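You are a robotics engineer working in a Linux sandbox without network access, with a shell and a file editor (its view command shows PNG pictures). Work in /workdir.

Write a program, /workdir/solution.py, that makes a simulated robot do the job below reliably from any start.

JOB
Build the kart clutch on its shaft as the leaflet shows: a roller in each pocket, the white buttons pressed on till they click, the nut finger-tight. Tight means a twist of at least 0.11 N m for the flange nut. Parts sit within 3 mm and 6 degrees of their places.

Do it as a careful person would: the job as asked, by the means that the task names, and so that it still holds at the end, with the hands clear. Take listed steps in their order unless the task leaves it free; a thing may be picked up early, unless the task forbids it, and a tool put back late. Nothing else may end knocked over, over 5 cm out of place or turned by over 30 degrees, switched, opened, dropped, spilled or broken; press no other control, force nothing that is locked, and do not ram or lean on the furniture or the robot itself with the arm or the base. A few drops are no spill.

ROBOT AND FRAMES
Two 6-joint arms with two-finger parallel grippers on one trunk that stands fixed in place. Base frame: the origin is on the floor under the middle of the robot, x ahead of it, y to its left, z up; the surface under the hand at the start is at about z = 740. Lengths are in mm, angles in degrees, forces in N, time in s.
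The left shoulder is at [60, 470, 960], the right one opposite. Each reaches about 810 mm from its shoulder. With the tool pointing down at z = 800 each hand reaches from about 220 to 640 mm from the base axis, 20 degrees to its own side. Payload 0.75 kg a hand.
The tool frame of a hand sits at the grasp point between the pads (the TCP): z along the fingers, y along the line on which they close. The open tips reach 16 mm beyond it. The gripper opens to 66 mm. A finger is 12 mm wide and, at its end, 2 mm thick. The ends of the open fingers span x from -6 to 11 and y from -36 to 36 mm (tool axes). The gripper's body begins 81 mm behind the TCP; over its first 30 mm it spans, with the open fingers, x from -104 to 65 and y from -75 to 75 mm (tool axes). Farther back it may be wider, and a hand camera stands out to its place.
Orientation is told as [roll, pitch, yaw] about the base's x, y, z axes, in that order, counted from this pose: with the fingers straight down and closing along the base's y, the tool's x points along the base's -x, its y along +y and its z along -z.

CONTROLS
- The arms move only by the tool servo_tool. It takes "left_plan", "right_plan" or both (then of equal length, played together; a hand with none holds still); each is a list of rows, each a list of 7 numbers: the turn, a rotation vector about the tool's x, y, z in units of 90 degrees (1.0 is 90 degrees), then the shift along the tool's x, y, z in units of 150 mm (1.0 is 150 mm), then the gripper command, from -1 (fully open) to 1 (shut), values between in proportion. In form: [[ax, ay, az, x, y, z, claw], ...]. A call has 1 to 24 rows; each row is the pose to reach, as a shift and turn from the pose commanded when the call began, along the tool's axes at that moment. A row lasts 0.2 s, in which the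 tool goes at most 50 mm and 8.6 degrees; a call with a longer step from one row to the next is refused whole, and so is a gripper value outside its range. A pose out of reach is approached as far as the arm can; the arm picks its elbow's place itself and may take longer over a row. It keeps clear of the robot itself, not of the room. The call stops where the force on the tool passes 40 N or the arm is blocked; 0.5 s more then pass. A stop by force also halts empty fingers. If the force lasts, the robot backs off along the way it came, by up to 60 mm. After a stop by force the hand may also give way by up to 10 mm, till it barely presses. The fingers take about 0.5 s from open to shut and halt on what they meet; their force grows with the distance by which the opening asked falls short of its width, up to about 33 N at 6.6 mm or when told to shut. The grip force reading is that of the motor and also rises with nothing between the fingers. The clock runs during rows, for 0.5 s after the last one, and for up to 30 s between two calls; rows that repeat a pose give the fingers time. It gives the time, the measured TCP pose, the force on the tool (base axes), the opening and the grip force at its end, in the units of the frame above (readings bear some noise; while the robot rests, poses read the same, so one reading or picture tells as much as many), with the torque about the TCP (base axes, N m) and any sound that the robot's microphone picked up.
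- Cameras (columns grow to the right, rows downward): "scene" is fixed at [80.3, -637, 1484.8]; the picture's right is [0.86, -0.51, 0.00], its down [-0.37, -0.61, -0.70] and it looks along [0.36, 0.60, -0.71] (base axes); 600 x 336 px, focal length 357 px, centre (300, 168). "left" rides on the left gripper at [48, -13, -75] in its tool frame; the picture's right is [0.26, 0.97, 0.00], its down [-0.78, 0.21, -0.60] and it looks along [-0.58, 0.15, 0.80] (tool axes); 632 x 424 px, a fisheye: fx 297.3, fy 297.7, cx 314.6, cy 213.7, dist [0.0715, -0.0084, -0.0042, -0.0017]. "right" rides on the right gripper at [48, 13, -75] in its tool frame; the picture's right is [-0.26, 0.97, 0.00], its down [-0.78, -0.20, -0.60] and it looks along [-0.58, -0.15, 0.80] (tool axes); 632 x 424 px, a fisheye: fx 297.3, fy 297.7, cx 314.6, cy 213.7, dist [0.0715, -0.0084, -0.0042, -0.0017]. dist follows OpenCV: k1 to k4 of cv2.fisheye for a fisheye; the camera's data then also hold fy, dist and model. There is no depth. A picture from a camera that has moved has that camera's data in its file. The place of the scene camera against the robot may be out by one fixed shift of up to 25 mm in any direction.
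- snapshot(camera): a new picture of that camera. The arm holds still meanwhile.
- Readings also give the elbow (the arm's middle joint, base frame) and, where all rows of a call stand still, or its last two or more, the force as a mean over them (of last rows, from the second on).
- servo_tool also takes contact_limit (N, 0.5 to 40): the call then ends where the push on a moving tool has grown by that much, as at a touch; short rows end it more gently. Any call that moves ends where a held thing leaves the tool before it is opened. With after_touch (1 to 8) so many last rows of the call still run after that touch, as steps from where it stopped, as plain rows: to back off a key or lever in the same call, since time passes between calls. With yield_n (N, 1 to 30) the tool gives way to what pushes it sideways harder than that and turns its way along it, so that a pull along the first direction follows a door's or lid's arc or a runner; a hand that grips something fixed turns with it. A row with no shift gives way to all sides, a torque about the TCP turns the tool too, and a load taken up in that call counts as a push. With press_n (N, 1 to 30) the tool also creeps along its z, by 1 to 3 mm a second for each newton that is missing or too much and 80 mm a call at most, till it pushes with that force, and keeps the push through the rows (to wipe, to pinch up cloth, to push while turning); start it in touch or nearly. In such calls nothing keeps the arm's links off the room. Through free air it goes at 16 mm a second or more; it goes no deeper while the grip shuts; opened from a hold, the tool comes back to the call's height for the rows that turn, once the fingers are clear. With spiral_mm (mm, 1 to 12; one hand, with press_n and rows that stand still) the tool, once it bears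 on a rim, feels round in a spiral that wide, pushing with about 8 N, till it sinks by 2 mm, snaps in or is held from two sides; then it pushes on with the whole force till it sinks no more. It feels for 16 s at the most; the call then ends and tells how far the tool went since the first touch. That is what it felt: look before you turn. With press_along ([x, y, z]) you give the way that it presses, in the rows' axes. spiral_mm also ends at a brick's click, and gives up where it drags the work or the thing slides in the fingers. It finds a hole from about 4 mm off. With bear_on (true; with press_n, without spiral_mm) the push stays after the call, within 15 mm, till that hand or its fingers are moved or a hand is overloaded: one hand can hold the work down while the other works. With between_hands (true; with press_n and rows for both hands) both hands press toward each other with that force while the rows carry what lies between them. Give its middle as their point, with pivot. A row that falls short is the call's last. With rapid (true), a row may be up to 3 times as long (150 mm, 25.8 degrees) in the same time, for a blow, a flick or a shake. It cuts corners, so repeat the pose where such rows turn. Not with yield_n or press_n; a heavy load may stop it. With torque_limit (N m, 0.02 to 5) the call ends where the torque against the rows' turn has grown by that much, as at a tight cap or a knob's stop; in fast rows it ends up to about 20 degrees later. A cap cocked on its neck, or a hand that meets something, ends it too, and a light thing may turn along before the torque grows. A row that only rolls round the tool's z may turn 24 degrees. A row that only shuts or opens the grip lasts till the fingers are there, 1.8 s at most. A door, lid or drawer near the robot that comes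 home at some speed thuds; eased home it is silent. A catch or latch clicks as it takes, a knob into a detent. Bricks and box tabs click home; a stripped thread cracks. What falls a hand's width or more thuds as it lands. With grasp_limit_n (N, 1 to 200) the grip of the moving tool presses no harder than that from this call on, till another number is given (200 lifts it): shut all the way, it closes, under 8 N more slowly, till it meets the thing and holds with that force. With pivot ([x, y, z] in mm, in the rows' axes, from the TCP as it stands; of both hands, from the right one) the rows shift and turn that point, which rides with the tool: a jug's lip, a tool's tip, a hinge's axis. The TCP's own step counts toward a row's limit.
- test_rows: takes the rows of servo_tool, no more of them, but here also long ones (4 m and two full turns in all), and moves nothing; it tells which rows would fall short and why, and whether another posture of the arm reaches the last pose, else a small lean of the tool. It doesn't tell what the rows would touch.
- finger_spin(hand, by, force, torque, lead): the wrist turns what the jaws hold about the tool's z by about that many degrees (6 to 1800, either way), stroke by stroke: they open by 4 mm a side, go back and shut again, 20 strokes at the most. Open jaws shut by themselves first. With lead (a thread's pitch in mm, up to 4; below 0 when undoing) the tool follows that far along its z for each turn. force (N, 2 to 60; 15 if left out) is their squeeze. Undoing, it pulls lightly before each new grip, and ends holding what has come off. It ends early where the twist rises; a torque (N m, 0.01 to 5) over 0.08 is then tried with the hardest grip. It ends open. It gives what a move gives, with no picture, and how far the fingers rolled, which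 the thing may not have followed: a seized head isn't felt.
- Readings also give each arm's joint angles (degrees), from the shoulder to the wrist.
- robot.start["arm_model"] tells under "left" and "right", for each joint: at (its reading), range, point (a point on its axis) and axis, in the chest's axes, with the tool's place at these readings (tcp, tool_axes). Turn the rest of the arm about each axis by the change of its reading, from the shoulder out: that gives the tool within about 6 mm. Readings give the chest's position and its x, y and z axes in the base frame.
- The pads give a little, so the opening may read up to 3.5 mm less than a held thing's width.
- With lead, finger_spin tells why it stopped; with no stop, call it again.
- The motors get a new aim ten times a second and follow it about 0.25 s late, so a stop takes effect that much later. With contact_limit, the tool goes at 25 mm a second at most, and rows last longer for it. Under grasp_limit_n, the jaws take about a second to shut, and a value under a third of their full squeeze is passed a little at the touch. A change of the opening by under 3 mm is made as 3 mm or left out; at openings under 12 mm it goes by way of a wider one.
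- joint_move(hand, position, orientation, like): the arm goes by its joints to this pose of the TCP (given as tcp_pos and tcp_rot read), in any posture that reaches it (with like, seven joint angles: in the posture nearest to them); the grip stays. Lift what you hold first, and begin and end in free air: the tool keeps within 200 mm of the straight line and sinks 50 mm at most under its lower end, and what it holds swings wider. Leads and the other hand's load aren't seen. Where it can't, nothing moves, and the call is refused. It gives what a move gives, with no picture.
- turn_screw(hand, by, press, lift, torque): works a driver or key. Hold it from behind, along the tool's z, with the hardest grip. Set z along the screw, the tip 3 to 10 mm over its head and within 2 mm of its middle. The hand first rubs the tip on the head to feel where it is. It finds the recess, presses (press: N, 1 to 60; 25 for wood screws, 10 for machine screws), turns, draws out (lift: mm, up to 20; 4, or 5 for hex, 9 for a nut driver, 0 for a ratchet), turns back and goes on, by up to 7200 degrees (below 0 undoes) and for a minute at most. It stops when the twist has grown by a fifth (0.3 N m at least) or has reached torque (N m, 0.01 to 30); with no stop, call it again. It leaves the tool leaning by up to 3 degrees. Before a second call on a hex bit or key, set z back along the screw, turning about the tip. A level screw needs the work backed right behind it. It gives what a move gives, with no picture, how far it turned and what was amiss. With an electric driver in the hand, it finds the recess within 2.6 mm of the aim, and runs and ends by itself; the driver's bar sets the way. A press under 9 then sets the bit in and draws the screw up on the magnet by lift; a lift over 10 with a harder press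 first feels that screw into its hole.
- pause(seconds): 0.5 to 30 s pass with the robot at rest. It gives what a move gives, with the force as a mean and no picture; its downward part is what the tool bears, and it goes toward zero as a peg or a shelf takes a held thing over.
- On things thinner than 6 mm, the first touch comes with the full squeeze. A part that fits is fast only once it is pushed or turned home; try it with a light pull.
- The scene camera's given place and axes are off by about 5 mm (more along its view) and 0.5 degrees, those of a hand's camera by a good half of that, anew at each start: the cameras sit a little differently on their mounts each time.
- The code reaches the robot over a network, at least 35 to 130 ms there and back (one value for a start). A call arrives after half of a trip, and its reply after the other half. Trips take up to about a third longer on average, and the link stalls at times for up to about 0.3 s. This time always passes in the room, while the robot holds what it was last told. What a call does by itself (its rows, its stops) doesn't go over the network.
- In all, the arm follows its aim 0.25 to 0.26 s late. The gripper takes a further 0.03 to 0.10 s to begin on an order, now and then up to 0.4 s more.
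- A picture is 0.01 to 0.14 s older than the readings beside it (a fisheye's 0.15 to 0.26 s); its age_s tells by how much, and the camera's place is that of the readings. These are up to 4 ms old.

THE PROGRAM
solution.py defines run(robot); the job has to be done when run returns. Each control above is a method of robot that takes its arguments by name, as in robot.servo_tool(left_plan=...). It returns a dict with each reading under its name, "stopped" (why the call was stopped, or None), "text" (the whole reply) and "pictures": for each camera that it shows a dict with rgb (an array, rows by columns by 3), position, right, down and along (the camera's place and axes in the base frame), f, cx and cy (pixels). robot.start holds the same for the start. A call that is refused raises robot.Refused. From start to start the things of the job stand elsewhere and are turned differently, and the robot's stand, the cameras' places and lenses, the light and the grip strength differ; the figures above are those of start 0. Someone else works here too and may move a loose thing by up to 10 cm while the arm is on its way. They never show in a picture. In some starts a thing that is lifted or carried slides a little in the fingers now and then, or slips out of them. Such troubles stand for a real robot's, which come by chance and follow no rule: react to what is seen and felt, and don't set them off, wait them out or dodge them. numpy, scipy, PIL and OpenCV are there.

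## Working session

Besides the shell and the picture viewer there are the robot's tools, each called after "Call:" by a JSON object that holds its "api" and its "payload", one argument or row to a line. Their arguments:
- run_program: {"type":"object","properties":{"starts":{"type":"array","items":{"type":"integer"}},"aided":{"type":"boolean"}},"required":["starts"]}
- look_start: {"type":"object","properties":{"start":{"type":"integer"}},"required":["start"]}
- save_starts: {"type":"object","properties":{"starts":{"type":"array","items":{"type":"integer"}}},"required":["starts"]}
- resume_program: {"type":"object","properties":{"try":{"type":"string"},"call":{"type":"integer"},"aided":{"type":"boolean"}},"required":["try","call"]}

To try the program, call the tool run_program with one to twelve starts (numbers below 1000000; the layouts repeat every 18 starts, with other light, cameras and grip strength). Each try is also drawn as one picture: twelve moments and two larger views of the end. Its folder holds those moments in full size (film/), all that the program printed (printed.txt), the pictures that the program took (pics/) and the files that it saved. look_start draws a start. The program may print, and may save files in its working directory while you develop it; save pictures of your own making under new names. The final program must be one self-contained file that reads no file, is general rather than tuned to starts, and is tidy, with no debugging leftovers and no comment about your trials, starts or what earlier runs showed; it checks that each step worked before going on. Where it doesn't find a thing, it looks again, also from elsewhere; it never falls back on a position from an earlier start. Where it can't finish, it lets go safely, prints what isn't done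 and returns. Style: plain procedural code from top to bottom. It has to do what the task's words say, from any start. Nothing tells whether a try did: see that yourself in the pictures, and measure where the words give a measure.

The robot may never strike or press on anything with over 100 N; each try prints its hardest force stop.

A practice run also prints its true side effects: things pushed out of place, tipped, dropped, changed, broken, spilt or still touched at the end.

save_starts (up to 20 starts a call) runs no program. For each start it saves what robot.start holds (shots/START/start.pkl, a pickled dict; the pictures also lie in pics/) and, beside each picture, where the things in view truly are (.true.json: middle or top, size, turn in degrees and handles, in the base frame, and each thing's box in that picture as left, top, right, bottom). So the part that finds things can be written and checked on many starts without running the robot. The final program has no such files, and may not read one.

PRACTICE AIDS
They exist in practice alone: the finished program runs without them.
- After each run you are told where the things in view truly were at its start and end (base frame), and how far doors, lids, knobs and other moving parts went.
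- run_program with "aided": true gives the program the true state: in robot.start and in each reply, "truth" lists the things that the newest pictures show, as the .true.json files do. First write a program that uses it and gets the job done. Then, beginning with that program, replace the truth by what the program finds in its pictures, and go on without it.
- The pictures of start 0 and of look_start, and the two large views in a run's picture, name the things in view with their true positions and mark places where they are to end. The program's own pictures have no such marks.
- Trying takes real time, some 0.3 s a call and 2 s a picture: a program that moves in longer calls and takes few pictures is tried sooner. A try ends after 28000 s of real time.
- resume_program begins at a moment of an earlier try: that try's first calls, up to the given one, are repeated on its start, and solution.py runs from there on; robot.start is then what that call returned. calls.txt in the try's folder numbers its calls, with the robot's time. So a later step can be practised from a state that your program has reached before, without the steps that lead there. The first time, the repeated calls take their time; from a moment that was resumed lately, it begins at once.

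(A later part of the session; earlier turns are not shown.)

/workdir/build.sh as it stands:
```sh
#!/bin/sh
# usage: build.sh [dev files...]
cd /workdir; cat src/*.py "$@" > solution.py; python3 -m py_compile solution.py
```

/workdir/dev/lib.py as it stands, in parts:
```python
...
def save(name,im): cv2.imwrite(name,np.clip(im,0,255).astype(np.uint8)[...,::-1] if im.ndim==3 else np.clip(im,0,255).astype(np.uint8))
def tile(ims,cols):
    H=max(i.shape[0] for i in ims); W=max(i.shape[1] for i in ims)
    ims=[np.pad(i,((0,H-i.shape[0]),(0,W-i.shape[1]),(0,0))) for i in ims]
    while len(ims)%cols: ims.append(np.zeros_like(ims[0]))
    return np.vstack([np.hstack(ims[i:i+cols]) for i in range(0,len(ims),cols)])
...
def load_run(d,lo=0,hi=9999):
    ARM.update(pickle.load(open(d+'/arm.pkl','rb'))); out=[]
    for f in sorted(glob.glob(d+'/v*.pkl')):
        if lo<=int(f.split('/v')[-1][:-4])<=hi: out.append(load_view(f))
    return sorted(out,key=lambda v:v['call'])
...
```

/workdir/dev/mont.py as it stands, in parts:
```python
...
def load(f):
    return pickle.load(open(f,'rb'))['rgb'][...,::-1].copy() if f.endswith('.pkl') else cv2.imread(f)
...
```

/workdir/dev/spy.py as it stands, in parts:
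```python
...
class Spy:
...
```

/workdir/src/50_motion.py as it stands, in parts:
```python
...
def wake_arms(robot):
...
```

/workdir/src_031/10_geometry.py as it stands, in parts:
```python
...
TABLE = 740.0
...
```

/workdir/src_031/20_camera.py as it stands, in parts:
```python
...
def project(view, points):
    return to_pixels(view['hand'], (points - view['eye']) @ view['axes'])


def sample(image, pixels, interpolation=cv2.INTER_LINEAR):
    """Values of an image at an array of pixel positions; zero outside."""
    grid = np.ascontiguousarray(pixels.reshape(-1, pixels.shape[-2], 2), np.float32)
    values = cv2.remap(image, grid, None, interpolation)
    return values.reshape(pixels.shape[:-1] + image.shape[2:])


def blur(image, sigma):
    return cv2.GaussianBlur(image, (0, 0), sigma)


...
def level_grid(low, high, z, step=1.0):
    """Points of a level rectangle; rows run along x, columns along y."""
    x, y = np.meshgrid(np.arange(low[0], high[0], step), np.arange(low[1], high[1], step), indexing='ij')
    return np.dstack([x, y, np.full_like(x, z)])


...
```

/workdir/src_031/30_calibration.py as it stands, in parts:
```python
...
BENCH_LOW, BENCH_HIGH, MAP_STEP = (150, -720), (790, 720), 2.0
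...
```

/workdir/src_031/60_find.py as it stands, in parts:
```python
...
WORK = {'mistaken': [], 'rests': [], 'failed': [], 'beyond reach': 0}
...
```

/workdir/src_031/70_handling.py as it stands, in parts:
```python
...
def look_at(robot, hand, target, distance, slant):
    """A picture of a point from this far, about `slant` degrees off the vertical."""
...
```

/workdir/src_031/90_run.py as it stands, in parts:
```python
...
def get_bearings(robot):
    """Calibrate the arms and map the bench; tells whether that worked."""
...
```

```bash
cd /workdir && ls start0 start0/pics; python3 - <<'E'
import json
j=json.load(open('shots/0/pics/000_scene.true.json')) if __import__('os').path.exists('shots/0/pics/000_scene.true.json') else None
print(type(j), j.keys() if isinstance(j,dict) else len(j))
L=j if isinstance(j,list) else j.get('things')
seen=set()
for t in L:
    if t['name'] not in seen: seen.add(t['name']); print(t)
E
python3 - <<'E'
import pickle,glob,numpy as np
# final roller radii and yaw errors from the last truths before the ramp plate goes on
R=[]
for d in sorted(glob.glob('/workdir/runs/031_start*')):
    best=None
    for f in sorted(glob.glob(d+'/v*.pkl'),key=lambda f:-int(f.split('/v')[-1][:-4]))[:1]:
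        v=pickle.load(open(f,'rb')); T=v['truth'] or []
        s=[t for t in T if t['name']=='sliding sheave']
        if not s: continue
        c=np.array(s[0]['centre']); r=[(np.hypot(*(np.array(t['centre'])-c)[:2]).round(1),t['centre'][2],t['tilt']) for t in T if 'roller weight' in t['name']]
        print(d[-3:],[x[0] for x in r],{x[1:] for x in r},[(t['name'][:4],t['tilt']) for t in T if t['tilt'] not in (0,90)])
E
```

```text
start0:
pics

start0/pics:
000_left.json
000_left.png
000_right.json
000_right.png
000_scene.json
000_scene.png
<class 'dict'> dict_keys(['time_s', 'things'])
{'name': 'shaft spacer', 'centre': [565.0, 206.0, 745.0], 'size': [32.0, 32.0, 10.0], 'yaw': 155.0, 'tilt': 0, 'foot_top_z': [740.0, 750.0]}
{'name': 'fixed sheave', 'centre': [253.0, -58.0, 769.0], 'size': [104.0, 104.0, 58.0], 'yaw': -47.0, 'tilt': 0, 'foot_top_z': [740.0, 798.0]}
{'name': 'idler bushing', 'centre': [452.0, 67.0, 747.0], 'size': [34.0, 34.0, 14.0], 'yaw': -117.0, 'tilt': 0, 'foot_top_z': [740.0, 754.0]}
{'name': 'sliding sheave', 'centre': [469.0, 318.0, 756.0], 'size': [104.0, 104.0, 32.0], 'yaw': -55.0, 'tilt': 0, 'foot_top_z': [740.0, 772.0], 'box': [243, 97, 269, 118]}
{'name': 'roller weight', 'centre': [433.0, -200.0, 757.0], 'size': [18.0, 18.0, 13.0], 'yaw': -7.0, 'tilt': 90, 'foot_top_z': [747.0, 766.0], 'box': [330, 208, 338, 216]}
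{'name': 'ramp plate', 'centre': [237.0, -206.0, 748.0], 'size': [100.0, 99.0, 16.0], 'yaw': 169.0, 'tilt': 0, 'foot_top_z': [740.0, 756.0], 'box': [249, 234, 290, 271]}
{'name': 'thick washer', 'centre': [446.0, -411.0, 742.0], 'size': [32.0, 32.0, 5.0], 'yaw': 103.0, 'tilt': 0, 'foot_top_z': [740.0, 745.0], 'box': [384, 270, 399, 284]}
{'name': 'slide button', 'centre': [593.0, -258.0, 746.0], 'size': [13.0, 13.0, 21.0], 'yaw': 70.0, 'tilt': 90, 'foot_top_z': [740.0, 753.0], 'box': [392, 201, 399, 209]}
{'name': 'flange nut', 'centre': [590.0, -80.0, 747.0], 'size': [25.0, 25.0, 14.0], 'yaw': -24.0, 'tilt': 0, 'foot_top_z': [740.0, 754.0], 'box': [350, 161, 359, 169]}
137 [np.float64(35.2), np.float64(32.2), np.float64(36.4), np.float64(35.8), np.float64(32.3), np.float64(35.2)] {(827.0, 90)} []
t24 [np.float64(34.2), np.float64(35.0), np.float64(33.0), np.float64(36.3), np.float64(35.8), np.float64(31.8)] {(827.0, 90)} []
t28 [np.float64(32.2), np.float64(33.2), np.float64(33.8), np.float64(37.2), np.float64(34.0), np.float64(32.1)] {(827.0, 90)} []
t36 [np.float64(36.1), np.float64(33.0), np.float64(36.4), np.float64(35.8), np.float64(33.1), np.float64(36.2)] {(827.0, 90)} []
t41 [np.float64(35.2), np.float64(33.1), np.float64(35.8), np.float64(36.0), np.float64(34.7), np.float64(35.8)] {(827.0, 90)} []
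t45 [np.float64(32.6), np.float64(34.9), np.float64(36.0), np.float64(34.7), np.float64(36.0), np.float64(35.5)] {(827.0, 90)} []
t56 [np.float64(35.2), np.float64(36.2), np.float64(33.0), np.float64(32.2), np.float64(32.1), np.float64(34.9)] {(827.0, 90)} []
t57 [np.float64(34.0), np.float64(33.7), np.float64(33.3), np.float64(34.9), np.float64(35.7)] {(827.0, 90)} []
t58 [np.float64(35.7), np.float64(32.6), np.float64(35.7), np.float64(33.2), np.float64(34.7), np.float64(32.9)] {(827.0, 90)} []
t61 [np.float64(35.8), np.float64(36.4), np.float64(33.2), np.float64(33.1), np.float64(36.2), np.float64(33.6)] {(827.0, 90)} []
t67 [np.float64(33.1), np.float64(34.7), np.float64(31.6), np.float64(32.6), np.float64(36.1), np.float64(35.8)] {(827.0, 90)} []
t84 [np.float64(36.2), np.float64(34.0), np.float64(35.4), np.float64(32.6), np.float64(37.0), np.float64(32.6)] {(827.0, 90)} []
```

```bash
cd /workdir && ls /workdir /tmp/*.png 2>/dev/null | head -40; ls runs | head -30; ls runs/00[1-5]* | head -60
```

```text
/tmp/a.png
/tmp/b.png
/tmp/c.png
/tmp/h1.png
/tmp/h2.png
/tmp/m0.png
/tmp/m1.png
/tmp/m2.png

/workdir:
__pycache__
build.sh
dev
pics
runs
shots
solution.py
src
src_026
src_028
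src_030
src_031
start0
002_start1
003_start0
004_start0
005_start0
006_start0
007_start0
008_start0
009_start0
009_start22
010_start0
011_start0
011_start1
012_start0
013_start10
013_start11
013_start12
013_start13
013_start2
013_start22
013_start3
013_start5
013_start6
013_start7
013_start8
013_start9
014_start0
015_start0
015_start5
015_start6
016_start0
runs/002_start1:
pics

runs/003_start0:
calls.txt
film.png
printed.txt
solution.py

runs/004_start0:
btn_a.pkl
btn_b.pkl
btn_c.pkl
calls.txt
closed.pkl
film.png
fixed_a.pkl
idler_a.pkl
nut_a.pkl
printed.txt
ramp_a.pkl
roll_a.pkl
roll_b.pkl
shaft_a.pkl
shaft_b.pkl
shaft_c.pkl
slide_a.pkl
slide_b.pkl
slide_c.pkl
slide_d.pkl
slide_e.pkl
solution.py
spacer_a.pkl
wash_a.pkl
x.pkl

runs/005_start0:
calls.txt
film.png
log.pkl
printed.txt
solution.py
```

```bash
cd /workdir && cat > dev/x13.py <<'E'


def run(robot):
    robot=Spy(robot); wake_arms(robot); get_bearings(robot)
    grid=level_grid(BENCH_LOW,BENCH_HIGH,TABLE,MAP_STEP); P=grid[WORK['leaflet']>0]
    x0=P[:,0].min(); front=P[P[:,0]<x0+40]; print(x0,front[:,1].min(),front[:,1].max())
    y=front[:,1].min()
    for k,(dy,dist) in enumerate([(60,170),(60,135),(160,170)]):
        try:
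            v=look_at(robot,'right',np.array([x0+38,y+dy,790.]),dist,52); cv2.imwrite('leaf%d.png'%k,v['rgb'][...,::-1])
        except RuntimeError as e: print(e)
E
./build.sh dev/spy.py dev/x13.py
```

```text
(no output)
```

Call:
{"api": "run_program", "payload": {
  "starts": [0],
  "aided": true
}}

```text
start 0: the program ran to its end; ended at 166 s after 69 calls; force stops 0; side effects: none; picture: runs/032_start0/film.png
truly, at the start (base frame, mm): shaft spacer middle [565.0, 206.0, 745.0], turned 155.0 degrees; fixed sheave middle [253.0, -58.0, 769.0], turned -47.0 degrees; idler bushing middle [452.0, 67.0, 747.0], turned -117.0 degrees; sliding sheave middle [469.0, 318.0, 756.0], turned -55.0 degrees; roller weight middle [433.0, -200.0, 757.0], turned -7.0 degrees; roller weight middle [427.0, -241.0, 757.0], turned -7.0 degrees; roller weight middle [422.0, -283.0, 757.0], turned -7.0 degrees; roller weight middle [482.0, -206.0, 757.0], turned -7.0 degrees; roller weight middle [477.0, -248.0, 757.0], turned -7.0 degrees; roller weight middle [472.0, -289.0, 757.0], turned -7.0 degrees; ramp plate middle [237.0, -206.0, 748.0], turned 169.0 degrees; thick washer middle [446.0, -411.0, 742.0], turned 103.0 degrees; slide button middle [593.0, -258.0, 746.0], turned 70.0 degrees; slide button middle [585.0, -22.0, 746.0], turned 57.0 degrees; slide button middle [316.0, -399.0, 746.0], turned -26.0 degrees; flange nut middle [590.0, -80.0, 747.0], turned -24.0 degrees
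truly, at the end (base frame, mm): shaft spacer middle [565.0, 206.0, 745.0], turned 155.0 degrees; fixed sheave middle [253.0, -58.0, 769.0], turned -47.0 degrees; idler bushing middle [452.0, 67.0, 747.0], turned -117.0 degrees; sliding sheave middle [469.0, 318.0, 756.0], turned -55.0 degrees; roller weight middle [433.0, -200.0, 757.0], turned -7.0 degrees; roller weight middle [427.0, -241.0, 757.0], turned -7.0 degrees; roller weight middle [422.0, -283.0, 757.0], turned -7.0 degrees; roller weight middle [482.0, -206.0, 757.0], turned -7.0 degrees; roller weight middle [477.0, -248.0, 757.0], turned -7.0 degrees; roller weight middle [472.0, -289.0, 757.0], turned -7.0 degrees; ramp plate middle [237.0, -206.0, 748.0], turned 169.0 degrees; thick washer middle [446.0, -411.0, 742.0], turned 103.0 degrees; slide button middle [593.0, -258.0, 746.0], turned 70.0 degrees; slide button middle [585.0, -22.0, 746.0], turned 57.0 degrees; slide button middle [316.0, -399.0, 746.0], turned -26.0 degrees; flange nut middle [590.0, -80.0, 747.0], turned -24.0 degrees
calibration: 3655 marks, misfit 0.36 mm
630.0 -396.0 -114.0
```

```bash
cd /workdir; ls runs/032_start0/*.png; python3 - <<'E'
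import cv2,numpy as np,glob
ims=[cv2.imread(f) for f in sorted(glob.glob('runs/032_start0/leaf*.png'))]
while len(ims)<4: ims.append(ims[0]*0)
cv2.imwrite('/tmp/a.png',np.vstack([np.hstack(ims[:2]),np.hstack(ims[2:])]))
E
```

```text
runs/032_start0/film.png
runs/032_start0/leaf0.png
runs/032_start0/leaf1.png
runs/032_start0/leaf2.png
```

View /tmp/a.png

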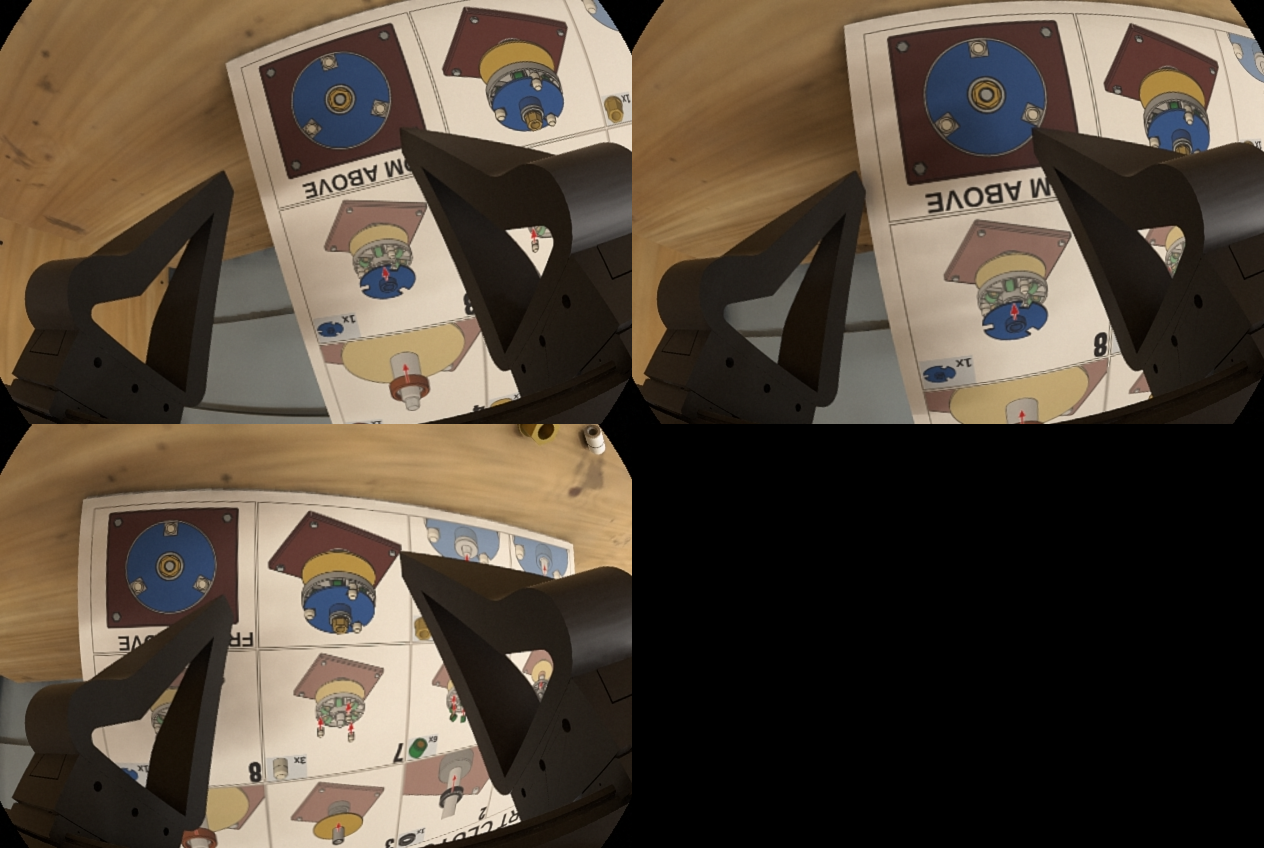

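```bash
cd /workdir && cat > /tmp/a.py <<'E'
exec(open('/workdir/dev/lib.py').read())
ims=[]
for d in sorted(glob.glob('runs/031_start*')):
    V=load_run(d,0,60); S=pickle.load(open(d+'/s60.pkl','rb')); W=S['WORK']; grid=level_grid(BENCH_LOW,BENCH_HIGH,TABLE,MAP_STEP); P=grid[W['leaflet']>0]
    best=None
    for v in V:
        # blue blob nearest the leaflet's foot, on a plane sloping 54 degrees
        x0=np.percentile(P[:,0],1); yc=np.median(P[:,1]); U,S_=np.meshgrid(np.arange(260,-260,-1.),np.arange(200,-40,-1.))
        G=np.dstack([x0+S_*np.cos(np.radians(54)),yc+U,TABLE+S_*np.sin(np.radians(54))]); px=project(v,G); im=sample(v['rgb'],px); ok=sample(v['clear'],px,cv2.INTER_NEAREST)
        f=im.astype(float); blue=((f[...,2]>1.35*f[...,0])&(f[...,2]>50)&(ok>0)).astype(np.float32); sc=cv2.blur(blue,(45,45)); k=np.unravel_index(sc.argmax(),sc.shape)
        score=sc.max()/np.linalg.norm(v['eye']-G[k])**0.5
        if best is None or score>best[0]: best=(score,np.pad(im,((60,60),(60,60),(0,0)))[k[0]:k[0]+120,k[1]:k[1]+120])
    ims.append(cv2.resize(best[1],None,fx=1.6,fy=1.6,interpolation=cv2.INTER_CUBIC))
a=tile(ims,6)
l1=cv2.imread('runs/032_start0/leaf1.png')[...,::-1]; l2=cv2.imread('runs/032_start0/leaf2.png')[...,::-1]
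c1=cv2.resize(l1[235:345,315:425][::-1,::-1],None,fx=5,fy=5,interpolation=cv2.INTER_CUBIC); c2=cv2.resize(l2[240:320,300:380][::-1,::-1],(550,550),interpolation=cv2.INTER_CUBIC)
save('/tmp/a.png',tile([a,np.hstack([c1,c2])],1)[:384*1+550+166][np.r_[0:384,550:1100]])
E
python3 /tmp/a.py
```

```text
Traceback (most recent call last):
  File "/tmp/a.py", line 4, in <module>
    V=load_run(d,0,60); S=pickle.load(open(d+'/s60.pkl','rb')); W=S['WORK']; grid=level_grid(BENCH_LOW,BENCH_HIGH,TABLE,MAP_STEP); P=grid[W['leaflet']>0]
                                      ~~~~^^^^^^^^^^^^^^^^^^^
FileNotFoundError: [Errno 2] No such file or directory: 'runs/031_start41/s60.pkl'
```

View /tmp/a.png

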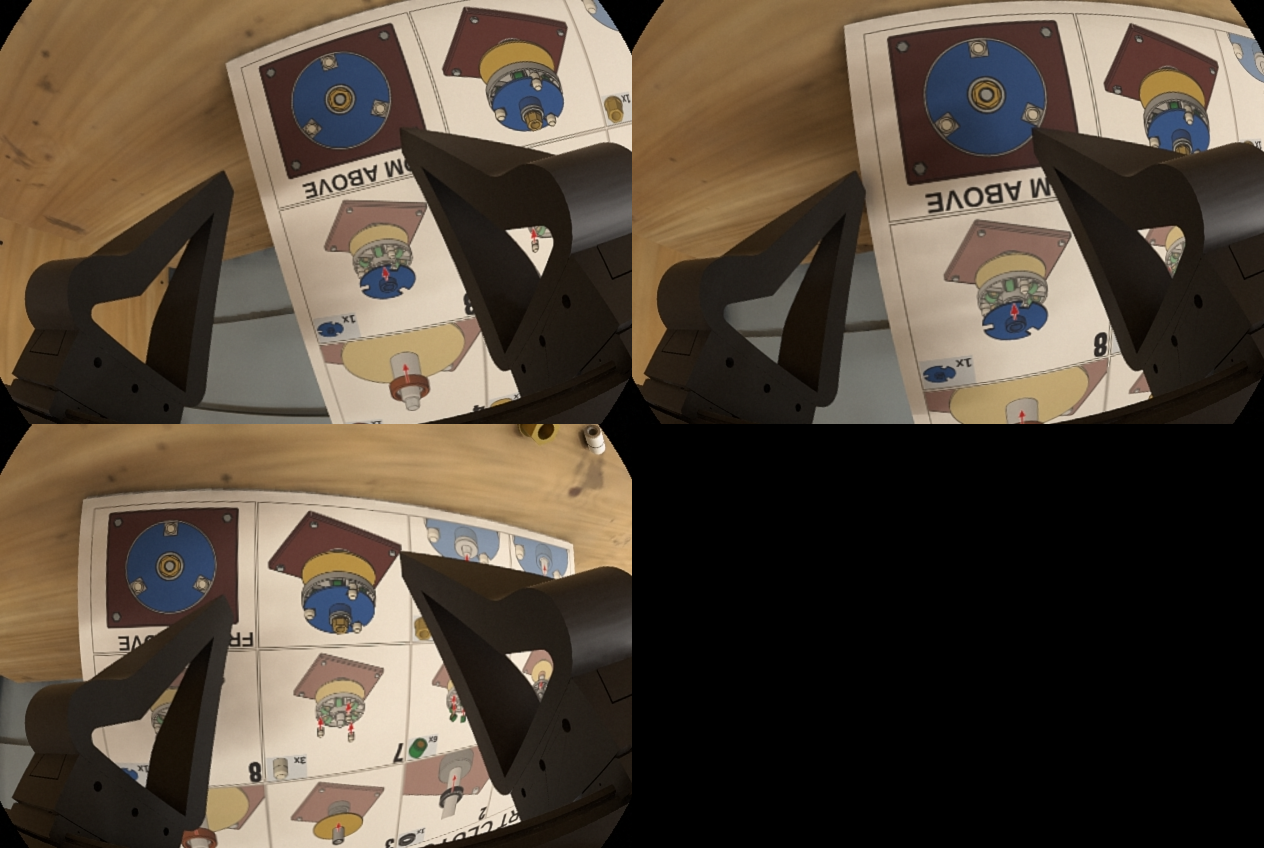

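```bash
cd /workdir && cat build.sh && wc -l src/*.py
```

```text
#!/bin/sh
# usage: build.sh [dev files...]
cd /workdir; cat src/*.py "$@" > solution.py; python3 -m py_compile solution.py
  143 src/10_geometry.py
  106 src/20_camera.py
   39 src/25_hand.py
   94 src/30_calibration.py
  137 src/40_edges.py
  168 src/50_motion.py
   46 src/55_survey.py
  266 src/60_find.py
  294 src/65_plan.py
  360 src/70_handling.py
  108 src/80_rings.py
  173 src/85_pockets.py
  112 src/90_run.py
 2046 total
```

```bash
cd /workdir && cat src/10_geometry.py src/20_camera.py src/25_hand.py src/30_calibration.py
```

```text
import cv2
import numpy as np
from scipy.optimize import differential_evolution
from scipy.spatial.transform import Rotation

# ---------------------------------------------------------------- geometry

HANDS = ('left', 'right')
OTHER = {'left': 'right', 'right': 'left'}
UP = np.array([0.0, 0.0, 1.0])
TOOL_DOWN = np.diag([-1.0, 1.0, -1.0])
TABLE = 740.0


def rot(vector):
    """Rotation matrix of a rotation vector in degrees."""
    return cv2.Rodrigues(np.radians(np.asarray(vector, float)))[0]


def rotvec(matrix):
    return Rotation.from_matrix(matrix).as_rotvec(degrees=True)


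def rot_x(angle):
    return rot([angle, 0, 0])


def rot_y(angle):
    return rot([0, angle, 0])


def rot_z(angle):
    return rot([0, 0, angle])


def wrap(angle, period=360.0):
    return (angle + period / 2) % period - period / 2


def unit(vector):
    return vector / np.maximum(np.linalg.norm(vector, axis=-1, keepdims=True), 1e-9)


def heading(angle):
    """Level unit vector at an azimuth in degrees."""
    return np.array([np.cos(np.radians(angle)), np.sin(np.radians(angle)), 0.0])


def azimuth(vector):
    return np.degrees(np.arctan2(vector[1], vector[0]))


def gap(a, b):
    """Level distance between two points."""
    return np.hypot(a[0] - b[0], a[1] - b[1])


def at_height(point, z):
    return np.array([point[0], point[1], z], float)


def tool_turn(facing, lean):
    """Tool axes with the camera looking toward `facing` and the fingers leaning that way."""
    return rot_z(facing) @ rot_y(-lean) @ TOOL_DOWN


# ---------------------------------------------------------------- kinematics
# Joint vectors: base turn, shoulder, elbow, forearm roll, wrist pitch, tool roll.

SHOULDER = {'left': np.array([60.0, 470.0, 959.6]), 'right': np.array([60.0, -470.0, 959.6])}
UPPER_ARM = np.array([60.0, 0.0, 300.0])
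FOREARM, HAND_LENGTH = 300.0, 199.4
MIRROR = np.array([-1, 1, 1, -1, 1, -1])
LOAD = {'left': 0.0, 'right': 0.0}


def chain(hand, q):
    """Tool position and axes, and each joint's axis and pivot."""
    base = rot_z(q[0])
    upper = base @ rot_y(q[1])
    fore = upper @ rot_y(q[2])
    rolled = fore @ rot_z(q[3])
    pitched = rolled @ rot_y(q[4])
    tool = pitched @ rot_z(q[5])
    shoulder = SHOULDER[hand]
    elbow = shoulder + upper @ UPPER_ARM
    wrist = elbow + FOREARM * fore[:, 2]
    axes = np.array([base[:, 2], upper[:, 1], fore[:, 1], rolled[:, 2], pitched[:, 1], tool[:, 2]])
    pivots = np.array([shoulder, shoulder, elbow, wrist, wrist, wrist])
    return wrist + HAND_LENGTH * tool[:, 2], tool, axes, pivots


def forward(hand, q):
    return chain(hand, q)[:2]


def jacobian(hand, q):
    """Tool shift (mm) and turn (degrees) for each degree of each joint."""
    tip, _, axes, pivots = chain(hand, q)
    return np.vstack([np.radians(np.cross(axes, tip - pivots).T), axes.T])


def inverse(hand, positions, turns):
    """Elbow-up joint angles for one or many tool poses; beyond the arm's length the elbow is straight."""
    wrist = positions - HAND_LENGTH * turns[..., 2] - SHOULDER[hand]
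    upper, crank = np.linalg.norm(UPPER_ARM), np.arctan2(UPPER_ARM[0], UPPER_ARM[2])
    span = np.clip(np.linalg.norm(wrist, axis=-1), 60, upper + FOREARM - 0.01)
    lift = np.arccos((upper ** 2 + span ** 2 - FOREARM ** 2) / (2 * upper * span))
    q0 = np.arctan2(wrist[..., 1], wrist[..., 0])
    q1 = np.arctan2(np.hypot(wrist[..., 0], wrist[..., 1]), wrist[..., 2]) - lift - crank
    q2 = np.arccos((span ** 2 - upper ** 2 - FOREARM ** 2) / (2 * upper * FOREARM)) + crank
    rest = Rotation.from_euler('ZY', np.stack([q0, q1 + q2], -1)).inv().as_matrix() @ turns
    return np.degrees(np.stack([q0, q1, q2, np.arctan2(rest[..., 1, 2], rest[..., 0, 2]),
                                np.arccos(np.clip(rest[..., 2, 2], -1, 1)),
                                np.arctan2(rest[..., 2, 1], -rest[..., 2, 0])], -1))


def weight_torque(hand, q):
    """Rough torque of the arm's weight and its load about each joint, in N m."""
    tip, tool, axes, pivots = chain(hand, q)
    shoulder, elbow, wrist = pivots[1:4]
    places = np.array([(shoulder + elbow) / 2, (elbow + wrist) / 2, wrist, wrist + 90 * tool[:, 2],
                       tip + 10 * tool[:, 2]])
    masses = np.array([1.2, 1.0, 0.6, 0.7, LOAD[hand]])
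    carried = np.arange(6)[:, None] <= np.array([1, 2, 4, 5, 5])
    levers = ((places - pivots[:, None]) * (masses * carried)[..., None]).sum(1)
    return (np.cross(levers, -0.0098 * UP) * axes).sum(1)


def read_joints(hand, reply):
    """Joint angles of a reply, sharpened with the finer tool and elbow readings."""
    listed = np.delete(reply[hand + '_joint angles'], 2) * (MIRROR if hand == 'left' else 1)
    turn = Rotation.from_euler('xyz', reply[hand + '_tcp_rot'], degrees=True).as_matrix() @ TOOL_DOWN
    tip, tool, axes, pivots = chain(hand, listed)
    elbow = np.zeros((3, 6))
    elbow[:, :2] = np.radians(np.cross(axes[:2], pivots[2] - pivots[:2]).T)
    weights = np.repeat([10, 20, 2, 25], [3, 3, 3, 6])
    rows = np.vstack([jacobian(hand, listed), elbow, np.eye(6)])
    errors = np.r_[reply[hand + '_tcp_pos'] - tip, rotvec(turn @ tool.T),
                   reply[hand + '_elbow'] - pivots[2], np.zeros(6)]
    return listed + np.linalg.lstsq(rows * weights[:, None], errors * weights, rcond=None)[0]


# ---------------------------------------------------------------- true poses
# The readings come from the motors. The true pose is the read one corrected by
# joint offsets, sag under the arm's weight, and a shifted base and camera mount.

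TERMS = {'offset': [1.0, 1.5, 1.5, 2.0, 2.0, 3.0], 'sag': [0.0, 0.05, 0.1, 0.2, 0.2, 0.0],
         'base_shift': [3.0] * 3, 'base_turn': [0.4] * 3, 'mount_shift': [3.0] * 3, 'mount_turn': [0.3] * 3}
ARM = {hand: {term: np.zeros(len(spread)) for term, spread in TERMS.items()} for hand in HANDS}


def true_tool(hand, q):
    """True tool position and axes at these joint readings."""
    arm = ARM[hand]
    tip, tool = forward(hand, q + arm['offset'] + arm['sag'] * weight_torque(hand, q))
    base = rot(arm['base_turn'])
    return SHOULDER[hand] + arm['base_shift'] + base @ (tip - SHOULDER[hand]), base @ tool


def rough_joints(hand, positions, turns):
    """Joint readings for one or many true tool poses, leaving out the sag."""
    arm = ARM[hand]
    base = rot(arm['base_turn'])
    positions = SHOULDER[hand] + (positions - SHOULDER[hand] - arm['base_shift']) @ base
    return inverse(hand, positions, base.T @ turns) - arm['offset']


def joints_for(hand, position, turn):
    """Joint readings at which the tool truly has this pose."""
    q = rough_joints(hand, position, turn)
    return q - ARM[hand]['sag'] * weight_torque(hand, q)


def mount(hand):
    """The camera's place and axes in the tool frame."""
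    arm = ARM[hand]
    place, axes = arm['lens']['mount']
    return place + arm['mount_shift'], rot(arm['mount_turn']) @ axes


def locate(view):
    """Give a picture its true tool and camera pose."""
    tip, tool = true_tool(view['hand'], view['q'])
    place, axes = mount(view['hand'])
    view.update(tip=tip, tool=tool, eye=tip + tool @ place, axes=tool @ axes)
    return view


# ---------------------------------------------------------------- pictures

def learn_lens(hand, reply):
    picture = reply['pictures'][hand]
    tool = Rotation.from_euler('xyz', reply[hand + '_tcp_rot'], degrees=True).as_matrix() @ TOOL_DOWN
    axes = np.array([picture['right'], picture['down'], picture['along']]).T
    ARM[hand]['lens'] = {
        'focal': np.array([picture['f'], picture.get('fy', picture['f'])]),
        'centre': np.array([picture['cx'], picture['cy']]),
        'dist': np.array(picture['dist']) if 'dist' in picture else None,
        'mount': (tool.T @ (np.array(picture['position']) - reply[hand + '_tcp_pos']),
                  Rotation.from_matrix(tool.T @ axes).as_matrix())}


def to_pixels(hand, local):
    """Pixels of points given in the camera's axes."""
    lens = ARM[hand]['lens']
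    side = np.maximum(np.hypot(local[..., 0], local[..., 1]), 1e-9)
    angle = np.arctan2(side, local[..., 2])
    if lens['dist'] is None:
        radius = np.tan(np.minimum(angle, 1.5))
    else:
        angle = np.minimum(angle, 1.4)
        radius = angle * np.polyval(np.r_[lens['dist'][::-1], 1], angle ** 2)
    return lens['centre'] + lens['focal'] * local[..., :2] * (radius / side)[..., None]


def project(view, points):
    return to_pixels(view['hand'], (points - view['eye']) @ view['axes'])


def sample(image, pixels, interpolation=cv2.INTER_LINEAR):
    """Values of an image at an array of pixel positions; zero outside."""
    grid = np.ascontiguousarray(pixels.reshape(-1, pixels.shape[-2], 2), np.float32)
    values = cv2.remap(image, grid, None, interpolation)
    return values.reshape(pixels.shape[:-1] + image.shape[2:])


def blur(image, sigma):
    return cv2.GaussianBlur(image, (0, 0), sigma)


def disc(radius):
    return cv2.getStructuringElement(cv2.MORPH_ELLIPSE, (2 * int(radius) + 1,) * 2)


def level_grid(low, high, z, step=1.0):
    """Points of a level rectangle; rows run along x, columns along y."""
    x, y = np.meshgrid(np.arange(low[0], high[0], step), np.arange(low[1], high[1], step), indexing='ij')
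    return np.dstack([x, y, np.full_like(x, z)])


def top_view(view, grid, flattest=0.5):
    """The picture resampled on a level grid, and where that is of use."""
    pixels = project(view, grid)
    steepness = (view['eye'][2] - grid[..., 2]) / np.linalg.norm(grid - view['eye'], axis=-1)
    seen = (sample(view['clear'], pixels, cv2.INTER_NEAREST) > 0) & (steepness > flattest)
    return sample(view['rgb'], pixels).astype(np.float32), seen


# ---------------------------------------------------------------- the hand's shape

def lattice(xs, ys, zs):
    return np.array([[x, y, z] for x in xs for y in ys for z in zs], float)


FINGER_TIP = np.array([3.0, 0.6, 15.8])
HAND_BODY = np.vstack([lattice((-22, 0, 22), np.linspace(-75, 75, 8), (-76,)),
                       lattice((-22, 22), np.linspace(-75, 75, 8), (-102,)),
                       lattice((42, 63), (-22, 0, 22), (-72, -92)),
                       lattice((-108, -85, -62, -38), (-24, 0, 24), (-100, -135)),
                       lattice((-28, 28), (-26, 0, 26), (-125, -150, -175, -200))])


def finger_points(width, side):
    """Points on one finger, in the tool frame."""
    return np.array([[x, FINGER_TIP[1] + side * (width / 2 + y), FINGER_TIP[2] - depth]
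                     for depth in (0, 4, 9, 15, 22, 30, 42, 56, 72, 90)
                     for x in np.linspace(-2 - 0.39 * min(depth, 58), 8 + 0.3 * min(depth, 62), 3)
                     for y in (0.14 * depth, 2 + 0.44 * min(depth, 60))])


def clear_of_fingers(view):
    """Mask of the pixels that show neither a finger nor the dark rim of the lens."""
    hand = view['hand']
    place, axes = mount(hand)
    hidden = np.zeros(view['rgb'].shape[:2], np.uint8)
    for side in (-1, 1):
        pixels = to_pixels(hand, (finger_points(view['width'], side) - place) @ axes).reshape(-1, 6, 2)
        for near, far in zip(pixels, pixels[1:]):
            cv2.fillConvexPoly(hidden, cv2.convexHull(np.vstack([near, far]).round().astype(np.int32)), 1)
    hidden = cv2.dilate(hidden, disc(4))
    lens = ARM[hand]['lens']
    rows, columns = np.indices(hidden.shape)
    off_axis = np.hypot(columns - lens['centre'][0], rows - lens['centre'][1]) / lens['focal'][0]
    clear = ((hidden == 0) & (off_axis < 1.1)).astype(np.uint8)
    return cv2.copyMakeBorder(clear[3:-3, 3:-3], 3, 3, 3, 3, cv2.BORDER_CONSTANT)


# ---------------------------------------------------------------- self-calibration

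BENCH_LOW, BENCH_HIGH, MAP_STEP = (150, -720), (790, 720), 2.0


def grain_marks(view):
    """Knots and specks of the bench top: places, rays in the camera's axes, descriptors."""
    low = np.maximum(view['eye'][:2] - 480, BENCH_LOW)
    grid = level_grid(low, np.minimum(view['eye'][:2] + 480, BENCH_HIGH), TABLE)
    top, seen = top_view(view, grid)
    logs = np.log(blur(top, 1.2) + 8)
    tint = logs - np.median(logs[seen], axis=0)
    light = tint.mean(2)
    wood = seen & (np.linalg.norm(tint - light[..., None], axis=2) < 0.17) & (light > -0.6)
    wood = cv2.morphologyEx(wood.astype(np.uint8), cv2.MORPH_CLOSE, disc(4)) & seen
    grey, weight = np.log(top.mean(2) + 8), wood.astype(np.float32)
    detail = (grey - blur(grey * weight, 12) / (blur(weight, 12) + 1e-4)) * weight
    detail = np.clip(128 + 300 * blur(detail, 0.9), 0, 255).astype(np.uint8)
    sift = cv2.SIFT_create(nfeatures=1500, contrastThreshold=0.012, edgeThreshold=6)
    spots = {k.pt: cv2.KeyPoint(*k.pt, k.size, 0, k.response, k.octave)
             for k in sift.detect(detail, cv2.erode(wood, disc(6))) if k.size < 14}
    if len(spots) < 12:
        return None
    spots, descriptors = sift.compute(detail, list(spots.values()))
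    places = np.array([grid[0, 0] + [k.pt[1] - 0.25, k.pt[0] - 0.25, 0] for k in spots])
    return places, unit((places - view['eye']) @ view['axes']), descriptors


def match_marks(a, b, radius, tolerance):
    """Rays of the marks that two pictures have in common."""
    apart = np.hypot(*(a[0][:, None, k] - b[0][None, :, k] for k in range(2)))
    unlike = (a[2] ** 2).sum(1)[:, None] + (b[2] ** 2).sum(1) - 2 * a[2] @ b[2].T + 1e8 * (apart > radius)
    nearest = unlike.argmin(1)
    best = np.partition(unlike, 1, axis=1)
    first = np.flatnonzero((best[:, 0] < 300 ** 2) & (best[:, 0] < 0.72 * best[:, 1])
                           & (unlike.argmin(0)[nearest] == np.arange(len(nearest))))
    if len(first) < 12:
        return None
    warp, agreed = cv2.findHomography(a[0][first, :2], b[0][nearest[first], :2], cv2.RANSAC, tolerance)
    if warp is None or agreed.sum() < 12:
        return None
    first = first[agreed.ravel() > 0]
    return a[1][first], b[1][nearest[first]]


def adjust_terms(views, pairs):
    """Fit the correction terms so that matched rays meet on the bench; gives the misfit in mm."""
    slots = [(hand, term, k, spread) for hand in HANDS for term, spreads in TERMS.items()
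             for k, spread in enumerate(spreads) if spread]
    spreads = np.array([slot[3] for slot in slots])
    owners = [np.concatenate([[pair[k]] * len(pair[2]) for pair in pairs]) for k in (0, 1)]
    rays = [np.concatenate([pair[k] for pair in pairs]) for k in (2, 3)]

    def misfit(values):
        for (hand, term, k, _), value in zip(slots, values):
            ARM[hand][term][k] = value
        eyes = np.array([locate(view)['eye'] for view in views])
        axes = np.array([view['axes'] for view in views])
        hits, ranges = [], 0
        for owner, ray in zip(owners, rays):
            way = np.einsum('nij,nj->ni', axes[owner], ray)
            length = (TABLE - eyes[owner, 2]) / way[:, 2]
            hits.append(eyes[owner, :2] + way[:, :2] * length[:, None])
            ranges = ranges + length
        return ((hits[0] - hits[1]) * (700 / ranges)[:, None]).ravel()

    values = np.array([ARM[hand][term][k] for hand, term, k, _ in slots])
    for softness in (8, 3, 1.5, 0.7, 0.7):
        errors = misfit(values)
        slopes = np.array([misfit(values + 0.01 * step) - errors for step in np.eye(len(slots))]).T / 0.01
        weighted = slopes.T * (0.5 / (1 + (errors / softness) ** 2))
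        values -= np.linalg.solve(weighted @ slopes + np.diag(spreads ** -2.0),
                                  weighted @ errors + values / spreads ** 2)
    return np.median(np.abs(misfit(values)))


def calibrate(views):
    """Find the arms' correction terms from the survey; tells whether that worked."""
    for radius, tolerance in ((90, 3.0), (7, 1.3)):
        marks = [grain_marks(locate(view)) for view in views]
        pairs = []
        for i, a in enumerate(marks):
            for j, b in enumerate(marks[:i]):
                common = match_marks(a, b, radius, tolerance) if a and b else None
                if common:
                    pairs.append((i, j) + common)
        if len(pairs) < len(views):
            return False
        misfit = adjust_terms(views, pairs)
    tied = [views[k]['hand'] for k in {k for pair in pairs for k in pair[:2]}]
    print('calibration: %d marks, misfit %.2f mm' % (sum(len(pair[2]) for pair in pairs), misfit))
    return misfit < 0.7 and all(tied.count(hand) >= 6 for hand in HANDS)
```

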